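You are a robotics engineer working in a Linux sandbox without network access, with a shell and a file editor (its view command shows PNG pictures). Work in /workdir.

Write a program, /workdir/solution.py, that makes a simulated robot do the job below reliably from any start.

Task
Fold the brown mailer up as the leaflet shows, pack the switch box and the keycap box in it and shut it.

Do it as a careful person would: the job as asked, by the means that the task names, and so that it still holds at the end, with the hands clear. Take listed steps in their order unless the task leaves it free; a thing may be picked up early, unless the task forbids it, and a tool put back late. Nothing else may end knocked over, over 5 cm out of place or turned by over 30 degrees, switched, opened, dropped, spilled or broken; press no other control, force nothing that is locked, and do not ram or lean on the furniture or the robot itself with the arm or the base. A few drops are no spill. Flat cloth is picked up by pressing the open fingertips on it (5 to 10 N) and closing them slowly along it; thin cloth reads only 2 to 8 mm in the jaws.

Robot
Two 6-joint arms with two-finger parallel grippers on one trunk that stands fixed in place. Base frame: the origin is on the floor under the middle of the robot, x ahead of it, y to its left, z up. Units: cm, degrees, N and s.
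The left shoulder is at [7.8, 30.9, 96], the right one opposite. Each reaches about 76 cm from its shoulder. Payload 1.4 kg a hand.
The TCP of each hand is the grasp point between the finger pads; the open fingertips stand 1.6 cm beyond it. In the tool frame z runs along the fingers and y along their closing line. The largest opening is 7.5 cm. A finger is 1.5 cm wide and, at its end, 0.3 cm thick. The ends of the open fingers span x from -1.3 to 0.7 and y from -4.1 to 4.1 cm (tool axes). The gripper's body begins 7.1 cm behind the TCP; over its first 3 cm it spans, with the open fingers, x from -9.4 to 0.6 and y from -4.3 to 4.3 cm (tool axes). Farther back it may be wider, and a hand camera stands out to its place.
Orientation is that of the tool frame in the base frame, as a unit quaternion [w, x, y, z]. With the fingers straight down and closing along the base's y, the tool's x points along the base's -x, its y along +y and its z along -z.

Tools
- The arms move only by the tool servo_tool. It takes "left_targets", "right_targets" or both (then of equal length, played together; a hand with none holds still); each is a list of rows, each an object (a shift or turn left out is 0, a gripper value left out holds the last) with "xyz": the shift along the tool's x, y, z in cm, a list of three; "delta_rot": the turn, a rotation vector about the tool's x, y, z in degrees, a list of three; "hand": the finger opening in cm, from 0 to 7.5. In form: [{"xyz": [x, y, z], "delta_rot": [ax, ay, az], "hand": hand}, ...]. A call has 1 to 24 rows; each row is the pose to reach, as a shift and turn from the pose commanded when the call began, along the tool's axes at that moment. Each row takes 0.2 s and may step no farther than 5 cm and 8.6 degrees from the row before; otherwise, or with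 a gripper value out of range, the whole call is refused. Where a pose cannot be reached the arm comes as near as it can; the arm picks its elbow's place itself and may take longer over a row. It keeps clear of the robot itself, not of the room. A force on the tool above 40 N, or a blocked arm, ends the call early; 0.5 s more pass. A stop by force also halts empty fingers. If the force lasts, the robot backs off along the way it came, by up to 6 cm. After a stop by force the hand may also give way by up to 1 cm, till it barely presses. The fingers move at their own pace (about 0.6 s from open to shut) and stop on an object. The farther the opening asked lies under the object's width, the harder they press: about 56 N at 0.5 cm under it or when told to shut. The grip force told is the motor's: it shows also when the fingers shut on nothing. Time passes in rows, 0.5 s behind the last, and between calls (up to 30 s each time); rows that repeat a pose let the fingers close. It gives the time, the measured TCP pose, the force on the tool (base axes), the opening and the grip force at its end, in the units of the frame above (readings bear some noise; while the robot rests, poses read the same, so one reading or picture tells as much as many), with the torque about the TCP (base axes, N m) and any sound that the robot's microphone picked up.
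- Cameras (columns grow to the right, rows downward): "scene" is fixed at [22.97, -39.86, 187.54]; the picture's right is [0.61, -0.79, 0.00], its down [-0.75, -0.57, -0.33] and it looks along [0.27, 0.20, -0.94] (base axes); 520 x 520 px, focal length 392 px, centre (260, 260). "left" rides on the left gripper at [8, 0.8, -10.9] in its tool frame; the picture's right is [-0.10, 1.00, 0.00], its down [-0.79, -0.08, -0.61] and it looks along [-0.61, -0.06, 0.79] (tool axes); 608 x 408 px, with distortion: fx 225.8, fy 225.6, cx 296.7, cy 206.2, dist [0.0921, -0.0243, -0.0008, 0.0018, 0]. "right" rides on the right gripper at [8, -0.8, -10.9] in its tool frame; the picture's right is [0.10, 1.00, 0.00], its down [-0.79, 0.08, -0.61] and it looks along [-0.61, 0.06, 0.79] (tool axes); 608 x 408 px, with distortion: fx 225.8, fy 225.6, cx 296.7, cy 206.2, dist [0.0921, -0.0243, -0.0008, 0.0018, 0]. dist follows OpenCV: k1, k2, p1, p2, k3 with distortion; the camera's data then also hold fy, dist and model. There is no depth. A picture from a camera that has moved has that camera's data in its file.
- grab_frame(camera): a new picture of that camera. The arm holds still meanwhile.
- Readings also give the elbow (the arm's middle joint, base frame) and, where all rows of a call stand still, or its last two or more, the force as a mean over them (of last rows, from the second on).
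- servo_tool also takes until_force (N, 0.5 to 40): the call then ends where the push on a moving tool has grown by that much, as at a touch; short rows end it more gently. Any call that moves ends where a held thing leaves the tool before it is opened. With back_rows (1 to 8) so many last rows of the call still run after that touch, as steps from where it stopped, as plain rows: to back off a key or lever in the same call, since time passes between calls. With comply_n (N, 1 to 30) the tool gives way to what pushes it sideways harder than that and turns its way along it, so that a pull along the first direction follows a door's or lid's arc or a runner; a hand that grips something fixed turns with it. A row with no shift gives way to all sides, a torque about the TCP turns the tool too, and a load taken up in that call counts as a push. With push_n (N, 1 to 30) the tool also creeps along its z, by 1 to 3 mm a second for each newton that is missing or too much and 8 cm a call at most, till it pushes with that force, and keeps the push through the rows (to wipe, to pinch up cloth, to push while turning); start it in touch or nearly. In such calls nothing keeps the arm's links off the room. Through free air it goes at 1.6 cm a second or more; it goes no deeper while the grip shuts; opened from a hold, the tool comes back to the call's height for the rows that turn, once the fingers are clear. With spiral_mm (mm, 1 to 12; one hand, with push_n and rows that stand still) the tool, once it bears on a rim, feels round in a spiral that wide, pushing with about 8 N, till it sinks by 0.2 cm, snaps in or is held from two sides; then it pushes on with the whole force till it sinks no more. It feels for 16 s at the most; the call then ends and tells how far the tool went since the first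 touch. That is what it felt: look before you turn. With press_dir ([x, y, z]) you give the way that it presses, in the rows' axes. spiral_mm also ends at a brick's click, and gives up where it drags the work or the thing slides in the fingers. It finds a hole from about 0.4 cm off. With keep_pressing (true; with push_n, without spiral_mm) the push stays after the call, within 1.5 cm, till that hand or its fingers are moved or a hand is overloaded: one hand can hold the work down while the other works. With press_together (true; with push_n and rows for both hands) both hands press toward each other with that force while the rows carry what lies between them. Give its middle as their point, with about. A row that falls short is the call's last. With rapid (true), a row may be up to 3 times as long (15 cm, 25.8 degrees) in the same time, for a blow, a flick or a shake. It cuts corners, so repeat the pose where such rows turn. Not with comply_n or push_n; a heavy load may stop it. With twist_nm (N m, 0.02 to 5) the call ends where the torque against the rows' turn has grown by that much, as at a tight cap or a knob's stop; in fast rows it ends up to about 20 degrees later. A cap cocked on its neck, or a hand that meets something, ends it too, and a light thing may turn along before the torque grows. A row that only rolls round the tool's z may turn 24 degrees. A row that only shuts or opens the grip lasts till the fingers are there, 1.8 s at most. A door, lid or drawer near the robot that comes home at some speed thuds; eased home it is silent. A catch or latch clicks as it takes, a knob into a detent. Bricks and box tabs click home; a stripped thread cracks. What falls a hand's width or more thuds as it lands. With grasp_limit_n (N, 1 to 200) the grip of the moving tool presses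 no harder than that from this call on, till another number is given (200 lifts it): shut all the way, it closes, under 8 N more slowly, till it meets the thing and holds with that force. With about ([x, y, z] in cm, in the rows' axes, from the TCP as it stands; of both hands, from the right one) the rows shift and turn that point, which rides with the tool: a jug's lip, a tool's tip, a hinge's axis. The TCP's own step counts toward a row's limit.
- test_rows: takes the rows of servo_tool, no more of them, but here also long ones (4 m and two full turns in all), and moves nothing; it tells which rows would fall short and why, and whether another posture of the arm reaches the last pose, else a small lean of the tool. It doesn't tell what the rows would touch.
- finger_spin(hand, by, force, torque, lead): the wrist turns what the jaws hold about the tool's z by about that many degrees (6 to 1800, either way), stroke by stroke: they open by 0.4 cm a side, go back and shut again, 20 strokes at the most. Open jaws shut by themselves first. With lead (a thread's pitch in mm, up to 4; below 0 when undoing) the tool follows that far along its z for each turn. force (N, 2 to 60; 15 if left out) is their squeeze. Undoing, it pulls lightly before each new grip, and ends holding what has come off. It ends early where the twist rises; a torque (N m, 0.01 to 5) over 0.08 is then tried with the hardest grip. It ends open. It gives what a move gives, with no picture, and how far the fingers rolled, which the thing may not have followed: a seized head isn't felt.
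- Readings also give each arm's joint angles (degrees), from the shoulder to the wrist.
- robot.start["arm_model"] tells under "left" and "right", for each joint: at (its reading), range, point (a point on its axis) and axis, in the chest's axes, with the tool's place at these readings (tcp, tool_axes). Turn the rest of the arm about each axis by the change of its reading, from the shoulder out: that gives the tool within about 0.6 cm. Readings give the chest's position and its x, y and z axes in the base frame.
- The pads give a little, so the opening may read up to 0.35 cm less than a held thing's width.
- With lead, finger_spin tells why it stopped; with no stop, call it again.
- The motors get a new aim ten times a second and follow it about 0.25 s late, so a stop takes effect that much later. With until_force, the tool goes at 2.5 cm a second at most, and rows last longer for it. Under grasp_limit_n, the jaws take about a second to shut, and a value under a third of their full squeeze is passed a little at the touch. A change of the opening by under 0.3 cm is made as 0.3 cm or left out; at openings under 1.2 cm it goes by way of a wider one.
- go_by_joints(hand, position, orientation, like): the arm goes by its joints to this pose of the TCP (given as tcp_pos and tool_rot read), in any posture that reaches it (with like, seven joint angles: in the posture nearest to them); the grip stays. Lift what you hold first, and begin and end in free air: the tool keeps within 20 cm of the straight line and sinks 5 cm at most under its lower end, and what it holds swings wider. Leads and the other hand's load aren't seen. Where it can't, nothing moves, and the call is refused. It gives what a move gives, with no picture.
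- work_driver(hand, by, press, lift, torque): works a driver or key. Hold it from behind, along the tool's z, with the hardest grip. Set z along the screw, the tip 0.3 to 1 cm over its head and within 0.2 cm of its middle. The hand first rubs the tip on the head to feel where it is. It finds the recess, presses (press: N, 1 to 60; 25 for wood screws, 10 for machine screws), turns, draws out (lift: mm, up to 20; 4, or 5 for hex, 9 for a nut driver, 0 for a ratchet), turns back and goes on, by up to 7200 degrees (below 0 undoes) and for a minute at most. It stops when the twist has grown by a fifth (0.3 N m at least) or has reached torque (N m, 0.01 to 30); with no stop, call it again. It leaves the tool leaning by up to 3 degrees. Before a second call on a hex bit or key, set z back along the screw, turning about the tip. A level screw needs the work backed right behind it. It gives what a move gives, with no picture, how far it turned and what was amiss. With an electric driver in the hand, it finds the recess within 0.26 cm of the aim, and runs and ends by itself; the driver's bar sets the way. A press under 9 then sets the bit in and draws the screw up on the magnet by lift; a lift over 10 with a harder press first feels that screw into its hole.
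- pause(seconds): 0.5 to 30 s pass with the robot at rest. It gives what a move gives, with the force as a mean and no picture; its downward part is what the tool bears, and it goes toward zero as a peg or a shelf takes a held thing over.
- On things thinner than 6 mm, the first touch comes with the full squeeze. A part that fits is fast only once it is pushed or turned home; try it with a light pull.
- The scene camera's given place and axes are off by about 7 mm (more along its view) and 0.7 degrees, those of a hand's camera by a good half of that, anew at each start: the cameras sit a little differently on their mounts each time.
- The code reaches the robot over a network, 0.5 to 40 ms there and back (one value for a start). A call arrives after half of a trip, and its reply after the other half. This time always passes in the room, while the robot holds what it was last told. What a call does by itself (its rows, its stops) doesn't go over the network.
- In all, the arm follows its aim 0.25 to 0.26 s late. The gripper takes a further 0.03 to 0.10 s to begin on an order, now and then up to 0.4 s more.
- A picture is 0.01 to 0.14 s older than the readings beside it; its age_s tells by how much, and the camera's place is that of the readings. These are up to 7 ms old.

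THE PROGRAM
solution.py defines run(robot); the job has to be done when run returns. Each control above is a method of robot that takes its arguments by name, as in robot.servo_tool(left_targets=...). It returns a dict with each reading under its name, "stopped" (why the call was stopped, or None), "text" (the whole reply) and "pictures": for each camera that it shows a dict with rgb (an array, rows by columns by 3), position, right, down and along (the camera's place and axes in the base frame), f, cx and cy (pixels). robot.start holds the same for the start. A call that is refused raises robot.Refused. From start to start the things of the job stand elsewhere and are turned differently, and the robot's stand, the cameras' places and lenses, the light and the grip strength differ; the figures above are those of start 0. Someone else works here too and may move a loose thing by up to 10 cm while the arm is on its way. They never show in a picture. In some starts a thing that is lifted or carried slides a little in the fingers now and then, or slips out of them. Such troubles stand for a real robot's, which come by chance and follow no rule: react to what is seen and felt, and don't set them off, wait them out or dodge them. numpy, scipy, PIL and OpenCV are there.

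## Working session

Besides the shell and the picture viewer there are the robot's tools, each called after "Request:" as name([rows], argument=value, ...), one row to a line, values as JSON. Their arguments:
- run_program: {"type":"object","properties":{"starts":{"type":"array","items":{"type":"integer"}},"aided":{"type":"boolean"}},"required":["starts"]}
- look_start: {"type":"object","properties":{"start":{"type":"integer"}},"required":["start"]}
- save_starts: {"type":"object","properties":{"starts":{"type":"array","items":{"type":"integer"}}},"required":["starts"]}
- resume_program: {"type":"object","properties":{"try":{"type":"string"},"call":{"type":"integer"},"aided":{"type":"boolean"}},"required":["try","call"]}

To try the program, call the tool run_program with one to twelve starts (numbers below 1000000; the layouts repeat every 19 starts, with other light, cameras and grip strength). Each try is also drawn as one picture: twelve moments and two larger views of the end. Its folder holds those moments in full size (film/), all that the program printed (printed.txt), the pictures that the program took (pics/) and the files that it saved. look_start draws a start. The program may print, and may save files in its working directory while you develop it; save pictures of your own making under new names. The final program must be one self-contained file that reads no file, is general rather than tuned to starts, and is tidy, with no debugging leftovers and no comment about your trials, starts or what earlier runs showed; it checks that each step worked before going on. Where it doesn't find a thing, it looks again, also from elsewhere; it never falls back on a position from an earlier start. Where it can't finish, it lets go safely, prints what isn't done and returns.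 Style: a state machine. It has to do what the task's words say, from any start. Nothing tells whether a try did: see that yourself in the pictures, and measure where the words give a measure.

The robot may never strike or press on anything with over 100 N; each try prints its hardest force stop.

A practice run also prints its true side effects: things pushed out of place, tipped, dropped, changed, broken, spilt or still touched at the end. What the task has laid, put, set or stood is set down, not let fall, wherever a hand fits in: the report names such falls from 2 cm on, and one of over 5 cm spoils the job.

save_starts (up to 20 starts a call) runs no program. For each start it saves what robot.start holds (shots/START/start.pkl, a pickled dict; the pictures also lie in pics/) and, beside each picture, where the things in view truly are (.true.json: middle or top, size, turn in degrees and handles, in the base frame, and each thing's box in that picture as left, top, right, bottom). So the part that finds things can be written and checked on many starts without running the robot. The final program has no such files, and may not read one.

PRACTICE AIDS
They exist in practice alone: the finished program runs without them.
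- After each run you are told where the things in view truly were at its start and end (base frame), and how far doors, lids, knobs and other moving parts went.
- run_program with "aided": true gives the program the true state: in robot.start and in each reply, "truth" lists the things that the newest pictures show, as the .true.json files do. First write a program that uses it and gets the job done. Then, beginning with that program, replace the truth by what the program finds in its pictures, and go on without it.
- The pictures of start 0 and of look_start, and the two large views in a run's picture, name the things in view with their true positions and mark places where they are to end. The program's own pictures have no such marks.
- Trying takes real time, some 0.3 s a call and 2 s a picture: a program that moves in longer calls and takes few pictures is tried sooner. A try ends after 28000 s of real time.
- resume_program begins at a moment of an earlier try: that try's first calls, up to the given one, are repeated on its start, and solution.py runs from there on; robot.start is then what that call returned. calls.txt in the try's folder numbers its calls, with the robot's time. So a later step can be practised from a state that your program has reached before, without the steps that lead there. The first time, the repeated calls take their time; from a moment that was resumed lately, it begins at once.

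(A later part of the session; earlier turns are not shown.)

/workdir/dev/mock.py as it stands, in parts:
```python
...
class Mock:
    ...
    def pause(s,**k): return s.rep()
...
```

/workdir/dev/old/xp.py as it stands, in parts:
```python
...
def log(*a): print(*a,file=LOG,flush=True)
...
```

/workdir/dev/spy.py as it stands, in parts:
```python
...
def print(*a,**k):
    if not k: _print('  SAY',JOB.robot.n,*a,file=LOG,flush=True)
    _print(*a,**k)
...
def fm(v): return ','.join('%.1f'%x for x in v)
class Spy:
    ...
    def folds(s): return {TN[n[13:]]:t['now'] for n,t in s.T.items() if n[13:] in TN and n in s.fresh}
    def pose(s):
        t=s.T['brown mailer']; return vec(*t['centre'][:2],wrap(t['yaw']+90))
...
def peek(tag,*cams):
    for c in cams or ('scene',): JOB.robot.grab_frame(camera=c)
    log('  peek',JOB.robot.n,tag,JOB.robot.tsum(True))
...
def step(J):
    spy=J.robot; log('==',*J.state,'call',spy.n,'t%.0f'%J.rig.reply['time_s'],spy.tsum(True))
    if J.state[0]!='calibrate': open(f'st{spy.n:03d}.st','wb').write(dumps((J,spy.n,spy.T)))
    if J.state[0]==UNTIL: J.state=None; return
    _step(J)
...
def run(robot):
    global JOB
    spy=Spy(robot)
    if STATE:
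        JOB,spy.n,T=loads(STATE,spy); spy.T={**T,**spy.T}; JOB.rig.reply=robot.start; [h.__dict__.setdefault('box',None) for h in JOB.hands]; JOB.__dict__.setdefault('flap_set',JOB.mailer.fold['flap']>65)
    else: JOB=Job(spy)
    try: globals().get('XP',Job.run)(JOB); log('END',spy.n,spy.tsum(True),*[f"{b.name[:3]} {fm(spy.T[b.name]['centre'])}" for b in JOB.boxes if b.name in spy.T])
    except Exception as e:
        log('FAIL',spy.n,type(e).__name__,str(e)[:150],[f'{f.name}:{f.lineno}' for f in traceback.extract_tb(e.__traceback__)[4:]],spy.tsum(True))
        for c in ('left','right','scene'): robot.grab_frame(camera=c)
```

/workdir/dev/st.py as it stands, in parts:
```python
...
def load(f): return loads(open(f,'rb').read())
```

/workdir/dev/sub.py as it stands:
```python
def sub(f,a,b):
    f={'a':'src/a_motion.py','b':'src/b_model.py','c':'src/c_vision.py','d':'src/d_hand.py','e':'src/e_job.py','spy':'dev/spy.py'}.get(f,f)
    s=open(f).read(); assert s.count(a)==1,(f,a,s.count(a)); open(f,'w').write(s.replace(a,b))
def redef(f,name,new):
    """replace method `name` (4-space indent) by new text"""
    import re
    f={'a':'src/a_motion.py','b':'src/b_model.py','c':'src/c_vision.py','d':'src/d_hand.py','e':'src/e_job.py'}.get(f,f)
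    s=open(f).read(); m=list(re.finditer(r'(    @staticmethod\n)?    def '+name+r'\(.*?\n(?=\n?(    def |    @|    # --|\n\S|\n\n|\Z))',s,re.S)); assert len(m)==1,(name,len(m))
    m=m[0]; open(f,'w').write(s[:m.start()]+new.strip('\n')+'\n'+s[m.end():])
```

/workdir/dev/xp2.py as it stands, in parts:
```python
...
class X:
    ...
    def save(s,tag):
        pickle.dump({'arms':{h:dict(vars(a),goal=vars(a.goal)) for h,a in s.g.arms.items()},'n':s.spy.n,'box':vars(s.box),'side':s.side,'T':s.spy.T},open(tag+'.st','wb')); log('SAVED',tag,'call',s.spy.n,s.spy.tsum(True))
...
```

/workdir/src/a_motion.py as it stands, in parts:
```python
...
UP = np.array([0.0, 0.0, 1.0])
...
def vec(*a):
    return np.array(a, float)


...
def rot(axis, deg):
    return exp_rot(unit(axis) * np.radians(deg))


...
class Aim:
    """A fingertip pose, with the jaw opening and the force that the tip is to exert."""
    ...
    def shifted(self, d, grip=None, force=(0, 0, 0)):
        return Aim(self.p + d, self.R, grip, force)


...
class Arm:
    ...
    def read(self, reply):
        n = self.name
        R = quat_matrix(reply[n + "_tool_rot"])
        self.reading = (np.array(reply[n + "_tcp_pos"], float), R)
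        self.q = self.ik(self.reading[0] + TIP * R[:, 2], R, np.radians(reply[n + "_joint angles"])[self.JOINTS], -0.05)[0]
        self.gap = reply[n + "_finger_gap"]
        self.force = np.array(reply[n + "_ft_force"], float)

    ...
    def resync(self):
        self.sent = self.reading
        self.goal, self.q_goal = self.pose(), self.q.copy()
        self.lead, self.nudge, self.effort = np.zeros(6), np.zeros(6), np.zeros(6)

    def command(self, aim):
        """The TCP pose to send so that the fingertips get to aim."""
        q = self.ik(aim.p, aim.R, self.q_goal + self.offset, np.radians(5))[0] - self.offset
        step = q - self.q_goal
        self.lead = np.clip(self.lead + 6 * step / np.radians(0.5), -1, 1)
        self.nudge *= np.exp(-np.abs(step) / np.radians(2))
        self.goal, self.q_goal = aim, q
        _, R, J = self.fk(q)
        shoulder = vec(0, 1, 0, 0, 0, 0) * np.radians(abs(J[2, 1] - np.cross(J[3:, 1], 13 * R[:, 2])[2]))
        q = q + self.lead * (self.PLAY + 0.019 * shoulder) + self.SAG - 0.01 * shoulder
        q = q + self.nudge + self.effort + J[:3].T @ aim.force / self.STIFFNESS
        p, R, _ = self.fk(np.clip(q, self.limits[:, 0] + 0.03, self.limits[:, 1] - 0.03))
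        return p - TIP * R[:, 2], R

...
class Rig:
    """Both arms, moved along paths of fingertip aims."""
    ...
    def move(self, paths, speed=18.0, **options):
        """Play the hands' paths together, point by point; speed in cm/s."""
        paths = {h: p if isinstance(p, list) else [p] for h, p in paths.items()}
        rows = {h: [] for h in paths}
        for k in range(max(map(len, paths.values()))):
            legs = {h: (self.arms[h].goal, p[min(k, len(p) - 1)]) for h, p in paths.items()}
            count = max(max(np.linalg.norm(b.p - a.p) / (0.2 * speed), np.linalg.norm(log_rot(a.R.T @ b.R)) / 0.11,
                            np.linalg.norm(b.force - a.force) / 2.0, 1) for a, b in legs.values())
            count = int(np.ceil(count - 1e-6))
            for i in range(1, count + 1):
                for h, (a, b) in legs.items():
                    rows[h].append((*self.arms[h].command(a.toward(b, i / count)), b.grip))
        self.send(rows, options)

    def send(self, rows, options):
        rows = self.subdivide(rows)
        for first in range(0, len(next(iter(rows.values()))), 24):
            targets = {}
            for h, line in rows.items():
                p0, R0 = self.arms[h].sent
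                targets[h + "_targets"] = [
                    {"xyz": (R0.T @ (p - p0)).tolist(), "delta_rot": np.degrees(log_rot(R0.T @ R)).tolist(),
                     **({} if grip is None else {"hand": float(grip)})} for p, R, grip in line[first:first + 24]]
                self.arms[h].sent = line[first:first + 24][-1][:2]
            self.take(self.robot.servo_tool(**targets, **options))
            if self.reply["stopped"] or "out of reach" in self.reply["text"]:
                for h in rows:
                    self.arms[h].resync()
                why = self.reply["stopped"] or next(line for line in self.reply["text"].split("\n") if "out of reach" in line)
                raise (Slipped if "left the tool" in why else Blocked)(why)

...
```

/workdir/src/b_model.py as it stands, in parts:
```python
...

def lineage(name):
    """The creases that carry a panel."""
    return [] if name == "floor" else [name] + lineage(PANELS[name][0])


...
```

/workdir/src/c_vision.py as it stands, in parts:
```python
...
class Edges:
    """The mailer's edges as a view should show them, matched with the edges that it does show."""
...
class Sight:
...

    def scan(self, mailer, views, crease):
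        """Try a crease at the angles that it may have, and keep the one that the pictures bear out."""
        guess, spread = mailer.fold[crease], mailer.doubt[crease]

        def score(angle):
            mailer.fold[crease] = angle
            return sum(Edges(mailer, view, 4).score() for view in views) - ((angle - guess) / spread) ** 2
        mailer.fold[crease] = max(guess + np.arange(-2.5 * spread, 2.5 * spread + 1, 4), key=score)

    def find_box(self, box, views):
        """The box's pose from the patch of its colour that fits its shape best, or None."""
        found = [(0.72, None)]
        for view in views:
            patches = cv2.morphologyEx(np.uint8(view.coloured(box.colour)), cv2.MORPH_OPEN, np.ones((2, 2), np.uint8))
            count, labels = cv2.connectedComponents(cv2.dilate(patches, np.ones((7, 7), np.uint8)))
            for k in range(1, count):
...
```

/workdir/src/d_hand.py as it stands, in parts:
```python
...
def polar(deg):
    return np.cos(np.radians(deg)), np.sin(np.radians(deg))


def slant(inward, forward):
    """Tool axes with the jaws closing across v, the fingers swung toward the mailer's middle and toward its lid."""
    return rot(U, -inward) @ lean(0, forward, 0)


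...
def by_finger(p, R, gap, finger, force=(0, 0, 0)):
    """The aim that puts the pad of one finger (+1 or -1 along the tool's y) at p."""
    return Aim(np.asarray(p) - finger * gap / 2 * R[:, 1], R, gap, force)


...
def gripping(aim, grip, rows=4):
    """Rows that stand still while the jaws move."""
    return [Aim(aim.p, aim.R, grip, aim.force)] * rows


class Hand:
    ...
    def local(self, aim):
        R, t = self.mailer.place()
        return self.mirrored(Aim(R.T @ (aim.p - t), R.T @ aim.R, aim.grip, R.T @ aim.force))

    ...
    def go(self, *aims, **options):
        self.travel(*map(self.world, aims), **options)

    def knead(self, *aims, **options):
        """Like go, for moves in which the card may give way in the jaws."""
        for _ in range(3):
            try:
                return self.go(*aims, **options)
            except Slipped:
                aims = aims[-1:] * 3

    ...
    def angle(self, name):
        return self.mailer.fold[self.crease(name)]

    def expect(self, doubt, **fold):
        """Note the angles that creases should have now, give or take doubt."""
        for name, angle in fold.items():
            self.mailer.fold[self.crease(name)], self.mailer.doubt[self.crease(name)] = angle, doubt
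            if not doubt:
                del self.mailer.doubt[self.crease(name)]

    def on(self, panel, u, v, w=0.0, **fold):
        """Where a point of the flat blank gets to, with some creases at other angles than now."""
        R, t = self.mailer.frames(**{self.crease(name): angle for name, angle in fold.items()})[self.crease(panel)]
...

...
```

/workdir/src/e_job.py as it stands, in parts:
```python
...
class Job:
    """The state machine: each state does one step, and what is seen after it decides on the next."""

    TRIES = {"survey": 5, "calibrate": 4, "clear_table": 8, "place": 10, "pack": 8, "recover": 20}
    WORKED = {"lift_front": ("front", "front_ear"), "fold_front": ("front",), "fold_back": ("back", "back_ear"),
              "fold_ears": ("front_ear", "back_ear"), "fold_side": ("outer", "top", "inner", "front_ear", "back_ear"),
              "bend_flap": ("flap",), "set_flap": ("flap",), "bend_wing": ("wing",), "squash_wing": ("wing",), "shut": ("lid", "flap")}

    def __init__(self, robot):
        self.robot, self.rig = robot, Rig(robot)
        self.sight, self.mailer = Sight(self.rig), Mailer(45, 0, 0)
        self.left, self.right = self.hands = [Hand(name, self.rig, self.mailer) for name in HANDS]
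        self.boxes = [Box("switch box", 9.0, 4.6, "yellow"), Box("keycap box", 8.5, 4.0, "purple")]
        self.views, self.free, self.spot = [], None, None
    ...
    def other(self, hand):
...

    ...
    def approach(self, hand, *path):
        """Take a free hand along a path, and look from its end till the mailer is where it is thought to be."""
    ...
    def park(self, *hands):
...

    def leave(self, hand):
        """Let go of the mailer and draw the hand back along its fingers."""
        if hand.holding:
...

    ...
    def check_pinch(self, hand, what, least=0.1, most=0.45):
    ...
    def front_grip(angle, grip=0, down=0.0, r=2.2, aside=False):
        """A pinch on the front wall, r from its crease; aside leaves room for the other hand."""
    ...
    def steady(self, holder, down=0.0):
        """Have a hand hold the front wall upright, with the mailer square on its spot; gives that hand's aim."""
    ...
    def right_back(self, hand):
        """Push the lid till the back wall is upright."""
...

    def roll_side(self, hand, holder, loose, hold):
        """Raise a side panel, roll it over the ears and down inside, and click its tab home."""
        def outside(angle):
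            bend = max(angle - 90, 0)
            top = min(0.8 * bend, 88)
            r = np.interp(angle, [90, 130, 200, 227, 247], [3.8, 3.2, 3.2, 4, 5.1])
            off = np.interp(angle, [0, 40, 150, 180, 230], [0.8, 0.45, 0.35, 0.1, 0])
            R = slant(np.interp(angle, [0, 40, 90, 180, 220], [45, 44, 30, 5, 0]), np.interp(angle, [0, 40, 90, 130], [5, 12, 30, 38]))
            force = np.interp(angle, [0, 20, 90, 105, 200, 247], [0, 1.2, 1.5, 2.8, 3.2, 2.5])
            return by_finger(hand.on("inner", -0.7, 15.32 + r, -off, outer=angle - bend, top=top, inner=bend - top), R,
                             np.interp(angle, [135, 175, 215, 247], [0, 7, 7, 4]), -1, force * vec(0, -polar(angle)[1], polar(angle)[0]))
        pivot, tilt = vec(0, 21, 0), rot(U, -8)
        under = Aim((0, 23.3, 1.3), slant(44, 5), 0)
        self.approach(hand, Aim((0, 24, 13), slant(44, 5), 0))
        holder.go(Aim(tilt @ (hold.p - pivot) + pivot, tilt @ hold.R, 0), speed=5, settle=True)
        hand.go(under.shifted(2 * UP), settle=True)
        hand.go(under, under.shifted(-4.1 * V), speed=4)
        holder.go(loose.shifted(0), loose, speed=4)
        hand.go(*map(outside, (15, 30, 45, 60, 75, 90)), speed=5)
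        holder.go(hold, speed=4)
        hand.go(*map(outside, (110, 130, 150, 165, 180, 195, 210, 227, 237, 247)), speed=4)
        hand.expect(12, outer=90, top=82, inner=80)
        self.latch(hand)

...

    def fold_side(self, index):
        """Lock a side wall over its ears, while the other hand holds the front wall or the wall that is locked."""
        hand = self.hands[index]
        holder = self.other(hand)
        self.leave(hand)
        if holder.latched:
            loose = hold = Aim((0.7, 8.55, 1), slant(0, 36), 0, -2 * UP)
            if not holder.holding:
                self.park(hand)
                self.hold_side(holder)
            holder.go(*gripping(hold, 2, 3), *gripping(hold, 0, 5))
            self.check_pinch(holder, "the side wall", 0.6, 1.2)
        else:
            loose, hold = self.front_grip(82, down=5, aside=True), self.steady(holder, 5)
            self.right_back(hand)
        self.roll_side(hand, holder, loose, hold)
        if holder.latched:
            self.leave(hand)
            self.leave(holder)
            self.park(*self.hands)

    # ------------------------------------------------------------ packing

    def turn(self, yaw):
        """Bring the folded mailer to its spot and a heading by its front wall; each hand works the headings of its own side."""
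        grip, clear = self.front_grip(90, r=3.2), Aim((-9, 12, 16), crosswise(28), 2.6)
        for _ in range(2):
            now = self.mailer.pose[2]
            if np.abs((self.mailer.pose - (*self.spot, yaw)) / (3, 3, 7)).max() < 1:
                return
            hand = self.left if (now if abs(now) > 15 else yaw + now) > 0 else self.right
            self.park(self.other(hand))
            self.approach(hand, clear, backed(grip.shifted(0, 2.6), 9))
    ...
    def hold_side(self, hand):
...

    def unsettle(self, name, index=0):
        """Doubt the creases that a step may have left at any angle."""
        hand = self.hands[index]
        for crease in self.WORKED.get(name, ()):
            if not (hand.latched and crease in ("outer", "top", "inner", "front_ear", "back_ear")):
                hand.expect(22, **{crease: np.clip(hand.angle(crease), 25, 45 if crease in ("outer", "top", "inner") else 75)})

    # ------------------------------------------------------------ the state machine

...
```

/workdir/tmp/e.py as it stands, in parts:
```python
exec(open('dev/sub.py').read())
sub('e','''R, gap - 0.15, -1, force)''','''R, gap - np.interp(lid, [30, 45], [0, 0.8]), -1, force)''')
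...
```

```bash
cd /workdir && cat runs/096_start0/log.txt; ls runs/096_start0/pics
```

```text
  look 200 r q0.98 d-0.1,-0.3,-0.4 be-95/88
  A 209 rolled o-89 t-83 i-83 B83 F91 be-89 fe-89 p -0.5,8.3,1.5 g4.03 N 0.1 
  A 210 3 o-89 t-83 i-82 B83 F91 be-89 fe-89 p -0.5,7.9,1.9 g3.08 N 0.6 
  A 211 2.2 o-89 t-82 i-85 B83 F91 be-89 fe-89 p -0.5,7.8,1.9 g2.17 N 1.0 
  call 212 ['stopped in row 2 (right hand): the held thing left the tool; the commanded pose is now the measured one']
  A 213 1.6 o-89 t-73 i-100 B83 F91 be-89 fe-89 p -0.4,8.1,2.0 g1.48 N 4.6 
  A 214 N5 o-89 t-73 i-100 B83 F91 be-89 fe-89 p -0.4,8.1,2.0 g1.48 N 4.6 
  A 215 d6 o-89 t-73 i-100 B83 F91 be-89 fe-89 p -0.4,7.9,1.4 g1.48 N 5.1 
  A 216 d9 o-89 t-73 i-100 B83 F91 be-89 fe-89 p -0.5,7.9,1.3 g1.48 N 5.4 
  A 217 d12 o-89 t-73 i-100 B83 F91 be-89 fe-89 p -0.6,7.9,1.2 g1.48 N 5.4 
  A 218 d15 o-89 t-73 i-100 B83 F91 be-89 fe-89 p -0.7,8.0,1.0 g1.48 N 5.7 
  A 219 d18 o-89 t-73 i-101 B83 F91 be-89 fe-89 p -0.9,8.0,0.8 g1.48 N 5.6 
  A 221 open o-89 t-73 i-101 B83 F91 be-89 fe-89 p -0.2,7.9,1.4 g1.48 N 4.8 
  A 223 N8 o-90 t-69 i-111 B83 F91 be-90 fe-90 p -0.4,8.4,1.8 g0.87 N 19.2 
  A 224 d6 o-90 t-70 i-110 B83 F91 be-90 fe-90 p -0.6,8.3,1.2 g0.87 N 20.0 
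  A 225 d9 o-90 t-70 i-110 B83 F91 be-90 fe-90 p -0.7,8.3,1.1 g0.87 N 19.5 
  A 226 d12 o-90 t-70 i-110 B83 F91 be-90 fe-90 p -0.7,8.3,1.0 g0.87 N 19.9 
  A 227 d15 o-90 t-70 i-110 B83 F91 be-90 fe-90 p -0.9,8.4,0.9 g0.87 N 19.5 
  A 228 d18 o-90 t-70 i-110 B83 F91 be-90 fe-90 p -1.1,8.4,0.7 g0.87 N 19.6 
  A 230 open o-90 t-70 i-107 B83 F91 be-89 fe-90 p -0.3,8.4,1.4 g1.60 N 0.5 
  peek 233 end M46.4,1.1,1 B=83 be+=92 be-=89 F=91 fe+=100 fe-=90 i-=107 o-=90
END 233 M46.4,1.1,1 B=83 be+=92 be-=89 F=91 fe+=100 fe-=90 i-=107 o-=90 swi 47.9,31.9,74.8 key 46.2,-34.2,74.8
229_right.json
229_right.png
237_right.json
237_right.png
271_left.json
271_left.png
272_right.json
272_right.png
```

```bash
cd /workdir && python3 -c "
from PIL import Image
a=Image.open('runs/096_start0/pics/272_right.png').rotate(180); b=Image.open('runs/096_start0/pics/271_left.png').rotate(180)
w=Image.new('RGB',(1216,816*1)); w.paste(a.crop((150,50,454,254)).resize((608,408),3),(0,0)); w.paste(a,(0,408)); w.paste(b,(608,408)); w.save('tmp/a.png')"; cat shots/0/pics/000_scene.true.json | python3 -c "
import json,sys
for t in json.load(sys.stdin):
    if 'mailer' in t['name']: print({k:v for k,v in t.items() if k!='box'})" | head -30
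```

```text
Traceback (most recent call last):
  File "<string>", line 4, in <module>
    if 'mailer' in t['name']: print({k:v for k,v in t.items() if k!='box'})
                   ~^^^^^^^^
TypeError: string indices must be integers, not 'str'
```

View /workdir/tmp/a.png

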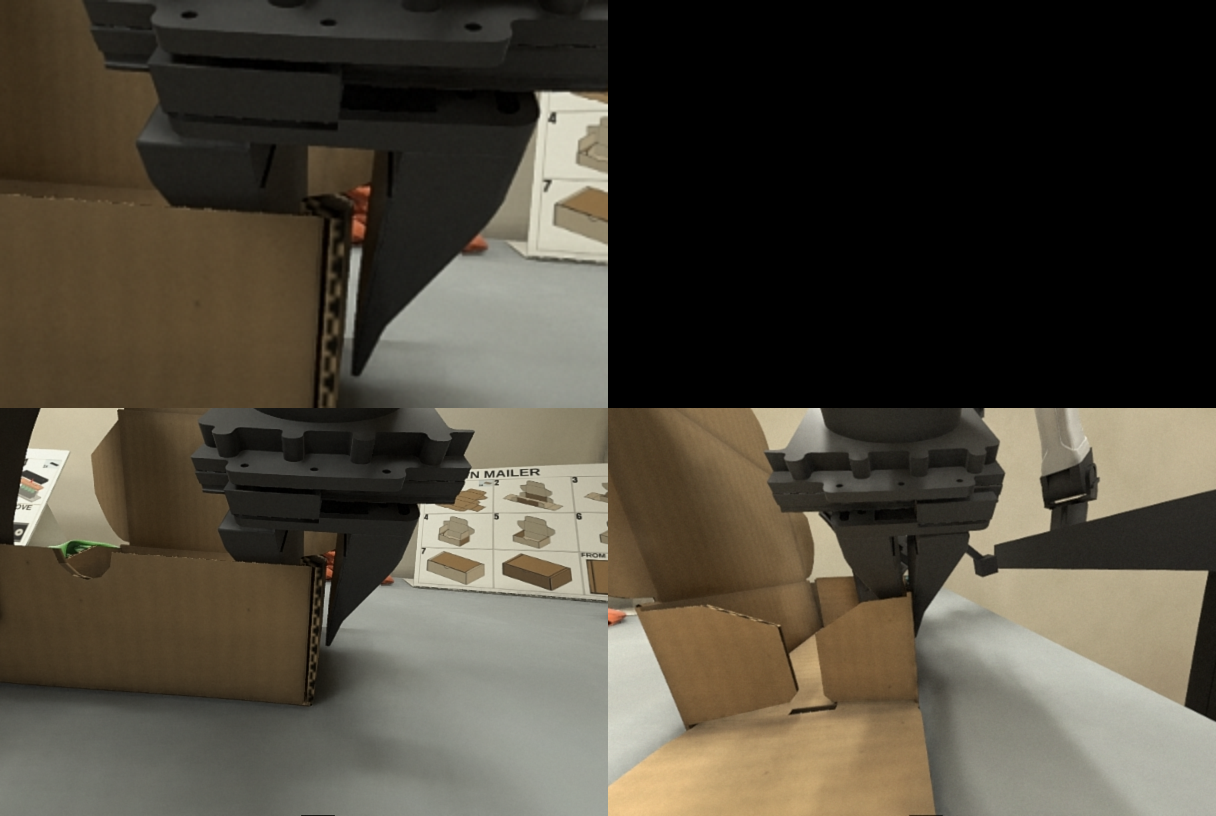

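```bash
cd /workdir && ls runs/095_start0/pics | head -40 | tr '\n' ' '; python3 -c "
from PIL import Image
import glob
fs=sorted(glob.glob('runs/095_start0/pics/*.png'))
w=Image.new('RGB',(1216,816))
for i,k in enumerate((4,5,10,11)): w.paste(Image.open(fs[k]).rotate(180),(608*(i%2),408*(i//2)))
w.save('tmp/a.png')"
```

```text
000_left.json 000_left.png 000_right.json 000_right.png 000_scene.json 000_scene.png 002_left.json 002_left.png 003_right.json 003_right.png 007_left.json 007_left.png 009_left.json 009_left.png 012_left.json 012_left.png 014_left.json 014_left.png 017_left.json 017_left.png 019_left.json 019_left.png 023_right.json 023_right.png 025_right.json 025_right.png 028_right.json 028_right.png 030_right.json 030_right.png 033_right.json 033_right.png 035_right.json 035_right.png 039_left.json 039_left.png 043_left.json 043_left.png 063_left.json 063_left.png 
```

View /workdir/tmp/a.png

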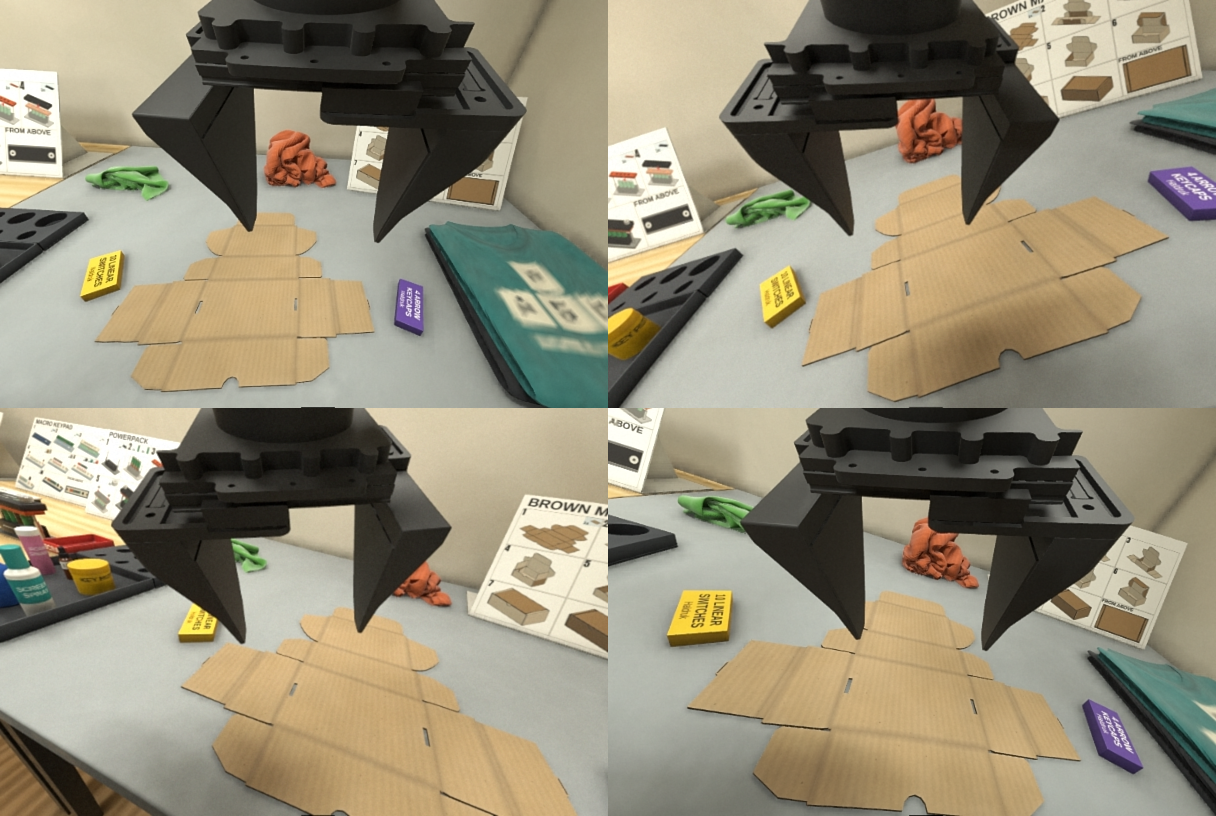

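```bash
cd /workdir && cat > tmp/xl.py <<'E'
def ang(J,tag=''):
    f=J.robot.folds(); s='-' if J.state[1] else '+'
    h=J.hands[J.state[1]]; o,t,i=(f.get(k+s,np.nan) for k in ('outer','top','inner'))
    d=[(5.77,o),(.7,o+t),(5.88,o+t+i)]
    v=8.85+sum(l*polar(a)[0] for l,a in d); z=.15+sum(l*polar(a)[1] for l,a in d)
    log('  A',J.robot.n,tag,f"{o:.1f} {t:.1f} {i:.1f} tab {v:.2f},{z:.2f} B{f.get('back',0):.1f}",'p',fm(h.local(h.arm.pose()).p),'g%.2f'%h.arm.gap,'N',J.rig.reply[h.name+'_grip_force'],J.rig.heard)
E
cat tmp/xl.py - > tmp/xp.py <<'E'
def latch(self, hand):
    def wall(z, grip, down=0.0, tilt=0, out=0):
        return Aim((-0.4, 8.5+out*0, z), slant(tilt, 38), grip, -down * UP+out*V)
    hand.holding = True
    self.rig.heard=''
    ang(self,'rolled')
    for g in (1.2,1.1,1.0,0.9):
        hand.knead(*gripping(wall(3, 2.2), 2.2, 2))
        hand.knead(*gripping(wall(3, g), g, 5)); ang(self,g)
        for z in (2.2,1.4):
            hand.knead(wall(z, None, 4), speed=2); ang(self,f' z{z}')
        if self.rig.heard: return
    for tilt in (-8,8):
        hand.knead(*gripping(wall(3, 2.4,0,tilt), 2.4, 2))
        for g in (1.8,1.4):
            hand.knead(*gripping(wall(3, g,0,tilt), g, 5)); ang(self,f'{tilt} {g}')
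            for z in (2.2,1.4):
                hand.knead(wall(z, None, 4,tilt), speed=2); ang(self,f' z{z}')
            if self.rig.heard: return
    peek('end','left','right')
Job.latch=latch
def XP(J):
    J.fold_side(1)
E
dev/mk 0 "" runs/095_start0/st193.st tmp/xp.py
```

```text
(no output)
```

Request:
resume_program(try="095_start0", call=193, aided=true)

```text
start 0: the program ran to its end; ended at 420 s after 52 calls; force stops 0; side effects: mailer front is still touched; mailer right side is still touched; mailer right inner is still touched; picture: runs/097_start0/film.png
truly, at the start (base frame, cm): brown mailer middle [44.0, -6.3, 74.1], turned -85.0 degrees; switch box middle [48.4, 21.3, 74.8], turned -147.0 degrees; brown mailer inside top [44.4, -6.3, 74.3], turned -85.0 degrees; keycap box middle [46.2, -34.2, 74.8], turned 161.0 degrees; screen spray middle [39.0, 40.6, 79.5], turned -90.0 degrees; air blower middle [38.5, 47.3, 79.8], turned -90.0 degrees; red lens brush middle [38.0, 53.8, 78.8], turned -90.0 degrees; putty pot middle [47.5, 43.3, 76.9], turned -90.0 degrees; lens fluid bottle middle [48.0, 50.3, 77.4], turned -90.0 degrees; swab tube middle [47.0, 55.6, 78.5], turned -90.0 degrees; folded teal t-shirt middle [51.4, -57.6, 76.9], turned -89.0 degrees; folded black t-shirt middle [53.1, -57.1, 74.9], turned -91.0 degrees; cleaning caddy middle [48.3, 47.8, 75.2], turned -90.0 degrees; brown mailer left inner wall middle [42.3, 11.7, 74.1], turned to -0.0 degrees (shut 90.0, open 0.0); brown mailer right inner wall middle [45.7, -24.4, 74.1], turned to -0.0 degrees (shut 90.0, open 0.0); brown mailer left wall top middle [42.6, 8.6, 74.1], turned to -0.0 degrees (shut 90.0, open 0.0)
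truly, at the end (base frame, cm): brown mailer middle [46.1, 0.8, 74.2], turned -90.0 degrees; switch box middle [47.9, 31.9, 74.8], turned -176.0 degrees; keycap box middle [46.2, -34.2, 74.8], turned 161.0 degrees; brown mailer right front ear middle [43.2, -7.8, 76.9], turned to 89.5 degrees (shut 90.0, open 0.0); brown mailer right outer wall middle [46.0, -8.1, 77.1], turned to 89.7 degrees (shut 90.0, open 0.0); brown mailer right inner wall middle [46.0, -7.4, 77.3], turned to 104.6 degrees (shut 90.0, open 0.0); brown mailer left front ear middle [43.2, 8.9, 77.0], turned to 99.4 degrees (shut 90.0, open 0.0); brown mailer right wall top middle [46.0, -7.8, 80.0], turned to 74.4 degrees (shut 90.0, open 0.0); brown mailer right back ear middle [49.3, -7.8, 77.2], turned to 89.4 degrees (shut 90.0, open 0.0); brown mailer front wall middle [41.0, 0.8, 77.1], turned to 91.3 degrees (shut 90.0, open 0.0); brown mailer left back ear middle [49.4, 9.1, 77.3], turned to 91.6 degrees (shut 90.0, open 0.0); brown mailer left outer wall middle [46.1, 12.5, 74.4], turned to 0.8 degrees (shut 90.0, open 0.0); brown mailer back wall middle [51.6, 0.7, 77.1], turned to 83.0 degrees (shut 90.0, open 0.0); brown mailer right lid wing middle [52.3, -9.2, 84.9], turned to 1.0 degrees (shut 90.0, open 0.0); brown mailer left inner wall middle [46.2, 18.9, 74.7], turned to 1.2 degrees (shut 90.0, open 0.0); brown mailer lid middle [52.4, 0.6, 85.0], turned to 0.9 degrees (shut 90.0, open 0.0)
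truly, parts that move: brown mailer left inner wall turns from 90 (shut) to 0 (open) degrees: -0 at the start, -0 to 1.3 on the way, 1.2 at the end; brown mailer right inner wall turns from 90 (shut) to 0 (open) degrees: -0 at the start, -0 to 109.4 on the way, 104.6 at the end; brown mailer left wall top turns from 90 (shut) to 0 (open) degrees: -0 at the start, -0 to 0.7 on the way, 0.7 at the end; brown mailer left front ear turns from 90 (shut) to 0 (open) degrees: 99.5 at the start, 99.4 to 99.5 on the way, 99.4 at the end; brown mailer front wall turns from 90 (shut) to 0 (open) degrees: 91.5 at the start, 82.3 to 92.7 on the way, 91.3 at the end; brown mailer left outer wall turns from 90 (shut) to 0 (open) degrees: 0.5 at the start, 0.5 to 4.1 on the way, 0.8 at the end; brown mailer left back ear turns from 90 (shut) to 0 (open) degrees: 91.6 at the start, 91.6 to 91.6 on the way, 91.6 at the end; brown mailer right front ear turns from 90 (shut) to 0 (open) degrees: 71.7 at the start, 71.6 to 90 on the way, 89.5 at the end
```

```bash
cd /workdir && cat $(ls -d runs/* | tail -1)/log.txt | cut -c1-150
```

```text
  look 200 r q0.94 d-0.1,-0.1,-0.3 be-95/88
  A 209 rolled 88.7 75.4 89.2 tab 6.62,0.48 B83.6 p -0.5,8.2,1.6 g4.03 N 0.0 
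  call 211 ['stopped in row 2 (right hand): the held thing left the tool; the commanded pose is now the measured one']
  A 212 1.2 89.8 69.6 108.4 tab 7.99,0.29 B83.4 p -0.6,8.3,2.7 g1.06 N 1.5 
  A 213  z2.2 89.9 69.2 109.4 tab 8.05,0.29 B83.4 p -0.8,8.2,1.7 g1.06 N 1.2 
  A 214  z1.4 89.9 69.1 109.4 tab 8.04,0.29 B83.4 p -0.6,8.2,1.4 g1.06 N 1.8 
  A 216 1.1 89.9 68.3 109.4 tab 7.96,0.31 B83.3 p -0.4,8.5,2.9 g1.06 N 1.6 
  A 217  z2.2 89.9 70.2 108.3 tab 8.04,0.28 B83.3 p -0.7,8.4,2.0 g1.06 N 0.9 
  A 218  z1.4 89.9 70.2 108.3 tab 8.04,0.28 B83.3 p -0.6,8.3,1.4 g1.06 N 1.5 
  A 220 1.0 89.9 69.5 109.4 tab 8.08,0.29 B83.3 p -0.5,8.6,2.9 g1.03 N 1.2 
  A 221  z2.2 89.8 74.5 105.7 tab 8.20,0.23 B83.2 p -0.9,8.4,1.7 g0.99 N 0.7 
  A 222  z1.4 89.8 74.1 105.7 tab 8.16,0.23 B83.2 p -0.6,8.4,1.4 g0.99 N 1.0 
  call 224 ['stopped in row 5 (right hand): the held thing left the tool; the commanded pose is now the measured one']
  A 225 0.9 89.8 74.5 105.7 tab 8.20,0.23 B83.2 p -0.3,8.3,3.1 g0.87 N 56.0 
  A 226  z2.2 89.8 74.5 105.8 tab 8.21,0.23 B83.2 p -0.4,8.3,2.9 g0.87 N 55.7 
  A 227  z1.4 89.8 74.5 105.8 tab 8.21,0.23 B83.2 p -0.4,8.2,2.8 g0.84 N 55.8 
  A 229 -8 1.8 89.7 73.8 105.2 tab 8.08,0.24 B83.2 p -0.6,8.4,3.0 g1.75 N 0.2 
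  A 230  z2.2 89.7 74.1 104.9 tab 8.07,0.24 B83.2 p -0.8,8.5,2.0 g1.75 N 0.2 
  A 231  z1.4 89.8 73.4 105.6 tab 8.08,0.24 B83.2 p -0.4,8.3,1.6 g1.75 N 0.1 
  call 232 ['stopped in row 4 (right hand): the held thing left the tool; the commanded pose is now the measured one']
  A 233 -8 1.4 90.4 73.6 106.6 tab 8.20,0.23 B83.2 p -0.7,8.9,2.4 g1.41 N 1.9 
  A 234  z2.2 90.4 73.6 106.6 tab 8.20,0.23 B83.2 p -0.7,8.8,1.9 g1.41 N 2.8 
  A 235  z1.4 90.4 73.6 106.6 tab 8.20,0.23 B83.2 p -0.5,8.5,1.5 g1.41 N 2.4 
  A 237 8 1.8 89.8 73.0 106.0 tab 8.08,0.25 B83.1 p -0.4,8.5,3.2 g1.79 N 0.1 
  A 238  z2.2 89.8 73.3 105.7 tab 8.08,0.24 B83.1 p -1.2,8.5,1.5 g1.82 N 0.4 
  A 239  z1.4 89.8 73.3 105.7 tab 8.08,0.24 B83.1 p -0.9,8.4,1.0 g1.82 N 0.3 
  call 240 ['stopped in row 3 (right hand): the held thing left the tool; the commanded pose is now the measured one']
  A 241 8 1.4 89.7 74.1 104.9 tab 8.07,0.24 B83.0 p -0.7,8.8,2.8 g1.37 N 0.1 
  A 242  z2.2 89.7 74.3 104.7 tab 8.07,0.23 B83.0 p -1.3,8.7,1.5 g1.41 N 0.7 
  A 243  z1.4 89.7 74.4 104.6 tab 8.07,0.23 B83.0 p -1.1,8.7,1.1 g1.41 N 1.4 
  peek 245 end M46.1,0.8,0 t1 B=83 be+=92 be-=89 F=91 fe+=99 fe-=90 i-=105 o-=90
END 245 M46.1,0.8,0 t1 B=83 be+=92 be-=89 F=91 fe+=99 fe-=90 i-=105 o-=90 swi 47.9,31.9,74.8 key 46.2,-34.2,74.8
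```

```bash
cd /workdir && cat > tmp/ed.py <<'E'
exec(open('dev/sub.py').read())
sub('a','''        paths = {h: p if isinstance(p, list) else [p] for h, p in paths.items()}
''','''        paths = {**{h: arm.goal for h, arm in self.arms.items() if arm.slack}, **paths}
        paths = {h: p if isinstance(p, list) else [p] for h, p in paths.items()}
''')
sub('a','''                for h in rows:
                    self.arms[h].resync()
''','''                for h, arm in self.arms.items():
                    if h in rows and (h + " hand" in self.reply["text"] or not arm.goal.force.any()):
                        arm.resync()
                    elif self.reply["stopped"]:
                        arm.sent, arm.slack = arm.reading, True
''')
sub('a','''        self.sent = self.reading
''','''        self.sent, self.slack = self.reading, False          # slack: a stop of the other arm has voided this one's aim
''')
sub('a','''        self.goal, self.q_goal = aim, q
''','''        self.goal, self.q_goal, self.slack = aim, q, False
''')
sub('b','''def lineage(name):''','''SIDE = ("outer", "top", "inner")
SIDE_SHAPES = np.array([(0, 0, 0), (35, 5, 5), (46, 24, 28), (48, 41, 65), (85, 55, 85), (90, 75, 104)])      # in which a loose side may rest


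def lineage(name):''')
redef('c','scan','''
    def scan(self, mailer, views, crease):
        """Try a crease at the angles that it may have, and keep the one that the pictures bear out."""
        if crease[:-1] == "outer":
            names = [name + crease[-1] for name in SIDE]
            trials = [(angles, 0) for a, b in zip(SIDE_SHAPES, SIDE_SHAPES[1:]) for angles in np.linspace(a, b, 10)]
        else:
            names, guess, spread = [crease], mailer.fold[crease], mailer.doubt[crease]
            trials = [([guess + d], (d / spread) ** 2) for d in np.arange(-2.5 * spread, 2.5 * spread + 1, 4)]

        def score(trial):
            mailer.fold.update(zip(names, trial[0]))
            return sum(Edges(mailer, view, 4).score() for view in views) - trial[1]
        mailer.fold.update(zip(names, max(trials, key=score)[0]))
''')
redef('e','roll_side','''
    @staticmethod
    def rolling(hand, angle, bent=(0, 0, 0)):
        """The aim of a finger that bears on the side's inner panel, once that has turned by angle in all.

        bent gives the three creases' angles when the finger came; sliding toward the panel's end, it bends the top one most.
        """
        def even(total):
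            return vec(min(total, 90), *np.diff([0, min(0.8 * max(total - 90, 0), 88), max(total - 90, 0)]))
        first = sum(bent)
        fold = even(angle) + (bent - even(first)) * np.interp(angle, [first, max(first + 20, min(first + 100, 200))], [1, 0])
        r = np.interp(angle, [90, 130, 190, 227, 247], [3.8, 3.2, 2.9, 3.8, 4.9]) - np.interp(angle - first, [0, 40], [first > 90, 0])
        off = np.interp(angle, [0, 40, 150, 180, 230], [0.8, 0.45, 0.35, 0.1, 0])
        R = slant(np.interp(angle, [0, 40, 90, 180, 220], [45, 44, 30, 5, 0]), np.interp(angle, [0, 40, 90, 130], [5, 12, 30, 38]))
        press, pull = np.interp(angle, [0, 20, 90, 105, 200, 247], [0, 1.2, 1.5, 2.8, 3.2, 2.5]), np.interp(angle, [200, 240], [0, 2.5])
        c, s = polar(angle)
        return by_finger(hand.on("inner", -0.7, 15.32 + r, -off, **dict(zip(SIDE, fold))), R,
                         np.interp(angle, [135, 175, 215, 247], [7 * (first > 110), 7, 7, 4]), -1, (0, pull * c - press * s, pull * s + press * c))

    def roll_side(self, hand, holder, loose, hold):
        """Raise a side panel, and roll it over the ears and down inside."""
        self.approach(hand, Aim((0, 24, 13), slant(44, 5), 0))
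        bent = vec(*map(hand.angle, SIDE))
        if bent.sum() < 30:
            bent, pivot, tilt, under = np.zeros(3), vec(0, 21, 0), rot(U, -8), Aim((0, 23.3, 1.3), slant(44, 5), 0)
            holder.go(Aim(tilt @ (hold.p - pivot) + pivot, tilt @ hold.R, 0), speed=5, settle=True)
            hand.go(under.shifted(2 * UP), settle=True)
            hand.go(under, under.shifted(-4.1 * V), speed=4)
            holder.go(loose.shifted(0), loose, speed=4)
            hand.go(*(self.rolling(hand, angle) for angle in range(15, 91, 15)), speed=5)
            holder.go(hold, speed=4)
        else:
            c, s = polar(bent.sum())
            near = self.rolling(hand, bent.sum(), bent)
            near = near.shifted(2.5 * vec(0, s, -c), 7 * (bent.sum() > 110))
            above = near.shifted(vec(0, 5 * max(c, 0), max(3, 10 - near.p[2]) if c < 0 else 5 * s), near.grip)
            hand.go(above.shifted(3 * UP, near.grip), above, settle=True)
            hand.go(near, speed=8)
        angles = [angle for angle in (40, 55, 70, 90, 110, 130, 150, 165, 180, 195, 210, 227, 237, 247) if angle > (bent.sum() or 90)]
        if angles:
            hand.holding = True
            hand.go(*(self.rolling(hand, angle, bent) for angle in [max(bent.sum(), 90 * (not bent.any()))] + angles), speed=4)
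            self.robot.pause(seconds=6)
''')
redef('e','latch','''
    def latch(self, hand):
        """Squeeze the double wall till its tab drops into the floor's slot, then press it home from above."""
        def astride(z, grip, down=0.0, tilt=0):
            return Aim((-0.4, 8.5, z), slant(tilt, 38), grip, -down * UP)

        def atop(z, grip, down=0.0):
            return Aim((-0.4, 8.3, z), slant(0, 38), grip, -down * UP)
        hand.holding = True
        for grip, tilt in ((1.05, -3), (1.0, 0), (1.2, -6)):
            if "click" not in self.rig.heard:
                hand.knead(*gripping(astride(2.6, 2.2, 0, tilt), 2.2, 2), *gripping(astride(2.6, grip, 0, tilt), grip, 5))
                hand.knead(astride(0.8, None, 5, tilt), speed=2)
                hand.knead(*gripping(astride(1.4, 2.5), 2.5, 3))
        if "click" not in self.rig.heard:
            hand.knead(astride(1.4, 3), astride(7.8, 3), speed=6)
            hand.holding = False
            hand.go(*gripping(atop(7.8, 0.5), 0.5, 5), settle=True)
            for down in (8, 14):
                if "click" not in self.rig.heard:
                    hand.go(atop(6.8, None), atop(6.6, None, down), speed=2)
            hand.go(atop(7, None), atop(11, None), Aim((-4, 16, 14), slant(20, 25), 0))
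''')
redef('e','fold_side','''
    def fold_side(self, index):
        """Lock a side wall over its ears, while the other hand holds the front wall or the wall that is locked."""
        hand = self.hands[index]
        holder = self.other(hand)
        self.leave(hand)
        if holder.latched:
            loose = hold = Aim((0.7, 8.55, 1), slant(0, 36), 0, -2 * UP)
            if not holder.holding:
                self.park(hand)
                self.hold_side(holder)
            holder.go(*gripping(hold, 2, 3), *gripping(hold, 0, 5))
            self.check_pinch(holder, "the side wall", 0.6, 1.2)
        else:
            loose, hold = self.front_grip(82, down=5, aside=True), self.steady(holder, 5)
            self.right_back(hand)
        self.rig.heard = ""
        try:
            self.roll_side(hand, holder, loose, hold)
            self.latch(hand)
        finally:
            hand.latched = "click" in self.rig.heard
            if hand.latched:
                hand.expect(0, outer=90, top=80, inner=99, front_ear=89.5, back_ear=89.5, front=89.5, back=89.5)
            else:
                hand.expect(8, top=41, inner=65)
                hand.expect(30, outer=48)
        if hand.latched and holder.latched:
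            self.leave(hand)
            self.leave(holder)
            self.park(*self.hands)
''')
sub('e','"fold_side": ("outer", "top", "inner", "front_ear", "back_ear"),','"fold_side": ("front_ear", "back_ear"),')
redef('e','unsettle','''
    def unsettle(self, name, index=0):
        """Doubt the creases that a step may have left at any angle."""
        hand = self.hands[index]
        for crease in self.WORKED.get(name, ()):
            if not (hand.latched and crease.endswith("ear")):
                hand.expect(22, **{crease: np.clip(hand.angle(crease), 25, 75)})
''')
sub('e','"pack": 8, "recover": 20}','"fold_side": 6, "pack": 8, "recover": 20}')
sub('spy',"[h.__dict__.setdefault('box',None) for h in JOB.hands];","[(h.__dict__.setdefault('box',None),h.arm.__dict__.setdefault('slack',False)) for h in JOB.hands];")
E
python3 tmp/ed.py && cat tmp/xl.py - > tmp/xp.py <<'E'
_mv=Rig.move
def mv(r,*a,**k):
    try: _mv(r,*a,**k)
    finally:
        if JOB.state[0]=='fold_side' and any(f.name=='latch' for f in traceback.extract_stack()) or JOB.hands[JOB.state[1]].holding: ang(JOB)
Rig.move=mv
def XP(J):
    while J.state and J.state[0]!='pack': J.step()
E
dev/mk 0 "" runs/095_start0/st193.st tmp/xp.py
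```

```text
(no output)
```

Request:
resume_program(try="095_start0", call=193, aided=true)

```text
start 0: the program ran to its end; ended at 477 s after 61 calls; force stops 0; side effects: mailer front is still touched; picture: runs/098_start0/film.png
truly, at the start (base frame, cm): brown mailer middle [44.0, -6.3, 74.1], turned -85.0 degrees; switch box middle [48.4, 21.3, 74.8], turned -147.0 degrees; brown mailer inside top [44.4, -6.3, 74.3], turned -85.0 degrees; keycap box middle [46.2, -34.2, 74.8], turned 161.0 degrees; screen spray middle [39.0, 40.6, 79.5], turned -90.0 degrees; air blower middle [38.5, 47.3, 79.8], turned -90.0 degrees; red lens brush middle [38.0, 53.8, 78.8], turned -90.0 degrees; putty pot middle [47.5, 43.3, 76.9], turned -90.0 degrees; lens fluid bottle middle [48.0, 50.3, 77.4], turned -90.0 degrees; swab tube middle [47.0, 55.6, 78.5], turned -90.0 degrees; folded teal t-shirt middle [51.4, -57.6, 76.9], turned -89.0 degrees; folded black t-shirt middle [53.1, -57.1, 74.9], turned -91.0 degrees; cleaning caddy middle [48.3, 47.8, 75.2], turned -90.0 degrees; brown mailer left inner wall middle [42.3, 11.7, 74.1], turned to -0.0 degrees (shut 90.0, open 0.0); brown mailer right inner wall middle [45.7, -24.4, 74.1], turned to -0.0 degrees (shut 90.0, open 0.0); brown mailer left wall top middle [42.6, 8.6, 74.1], turned to -0.0 degrees (shut 90.0, open 0.0)
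truly, at the end (base frame, cm): brown mailer middle [46.9, 2.1, 74.1], turned -89.0 degrees; switch box middle [47.9, 31.9, 74.8], turned -176.0 degrees; keycap box middle [46.2, -34.2, 74.8], turned 161.0 degrees; brown mailer left front ear middle [43.8, 10.1, 76.8], turned to 99.4 degrees (shut 90.0, open 0.0); brown mailer front wall middle [41.8, 1.9, 77.0], turned to 91.7 degrees (shut 90.0, open 0.0); brown mailer left back ear middle [49.9, 10.6, 77.1], turned to 91.5 degrees (shut 90.0, open 0.0); brown mailer left outer wall middle [46.6, 13.8, 74.2], turned to 0.6 degrees (shut 90.0, open 0.0); brown mailer left wall top middle [46.5, 17.0, 74.2], turned to 1.1 degrees (shut 90.0, open 0.0); brown mailer back wall middle [52.3, 2.2, 77.0], turned to 83.7 degrees (shut 90.0, open 0.0); brown mailer right inner wall middle [47.1, -8.6, 80.1], turned to 68.3 degrees (shut 90.0, open 0.0); brown mailer right front ear middle [44.3, -6.6, 76.8], turned to 87.2 degrees (shut 90.0, open 0.0); brown mailer lid middle [53.1, 2.2, 84.9], turned to 0.7 degrees (shut 90.0, open 0.0); brown mailer left inner wall middle [46.4, 20.2, 74.4], turned to 1.1 degrees (shut 90.0, open 0.0); brown mailer left lid wing middle [53.7, 11.9, 84.8], turned to -24.4 degrees (shut 90.0, open 0.0); brown mailer right wall top middle [47.2, -11.1, 78.4], turned to 41.5 degrees (shut 90.0, open 0.0); brown mailer right lid wing middle [53.4, -7.6, 84.9], turned to -0.7 degrees (shut 90.0, open 0.0)
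truly, parts that move: brown mailer left inner wall turns from 90 (shut) to 0 (open) degrees: -0 at the start, -0 to 1.4 on the way, 1.1 at the end; brown mailer right inner wall turns from 90 (shut) to 0 (open) degrees: -0 at the start, -0 to 115.1 on the way, 68.3 at the end; brown mailer left wall top turns from 90 (shut) to 0 (open) degrees: -0 at the start, -0 to 1.1 on the way, 1.1 at the end; brown mailer left front ear turns from 90 (shut) to 0 (open) degrees: 99.5 at the start, 99.4 to 99.5 on the way, 99.4 at the end; brown mailer front wall turns from 90 (shut) to 0 (open) degrees: 91.5 at the start, 82.6 to 92.7 on the way, 91.7 at the end; brown mailer left outer wall turns from 90 (shut) to 0 (open) degrees: 0.5 at the start, 0.5 to 4.2 on the way, 0.6 at the end; brown mailer left back ear turns from 90 (shut) to 0 (open) degrees: 91.6 at the start, 91.5 to 91.6 on the way, 91.5 at the end; brown mailer right front ear turns from 90 (shut) to 0 (open) degrees: 71.7 at the start, 71.6 to 90 on the way, 87.2 at the end
fold_side: stopped in row 1 (right hand): the held thing left the tool; the commanded pose is now the measured one
```

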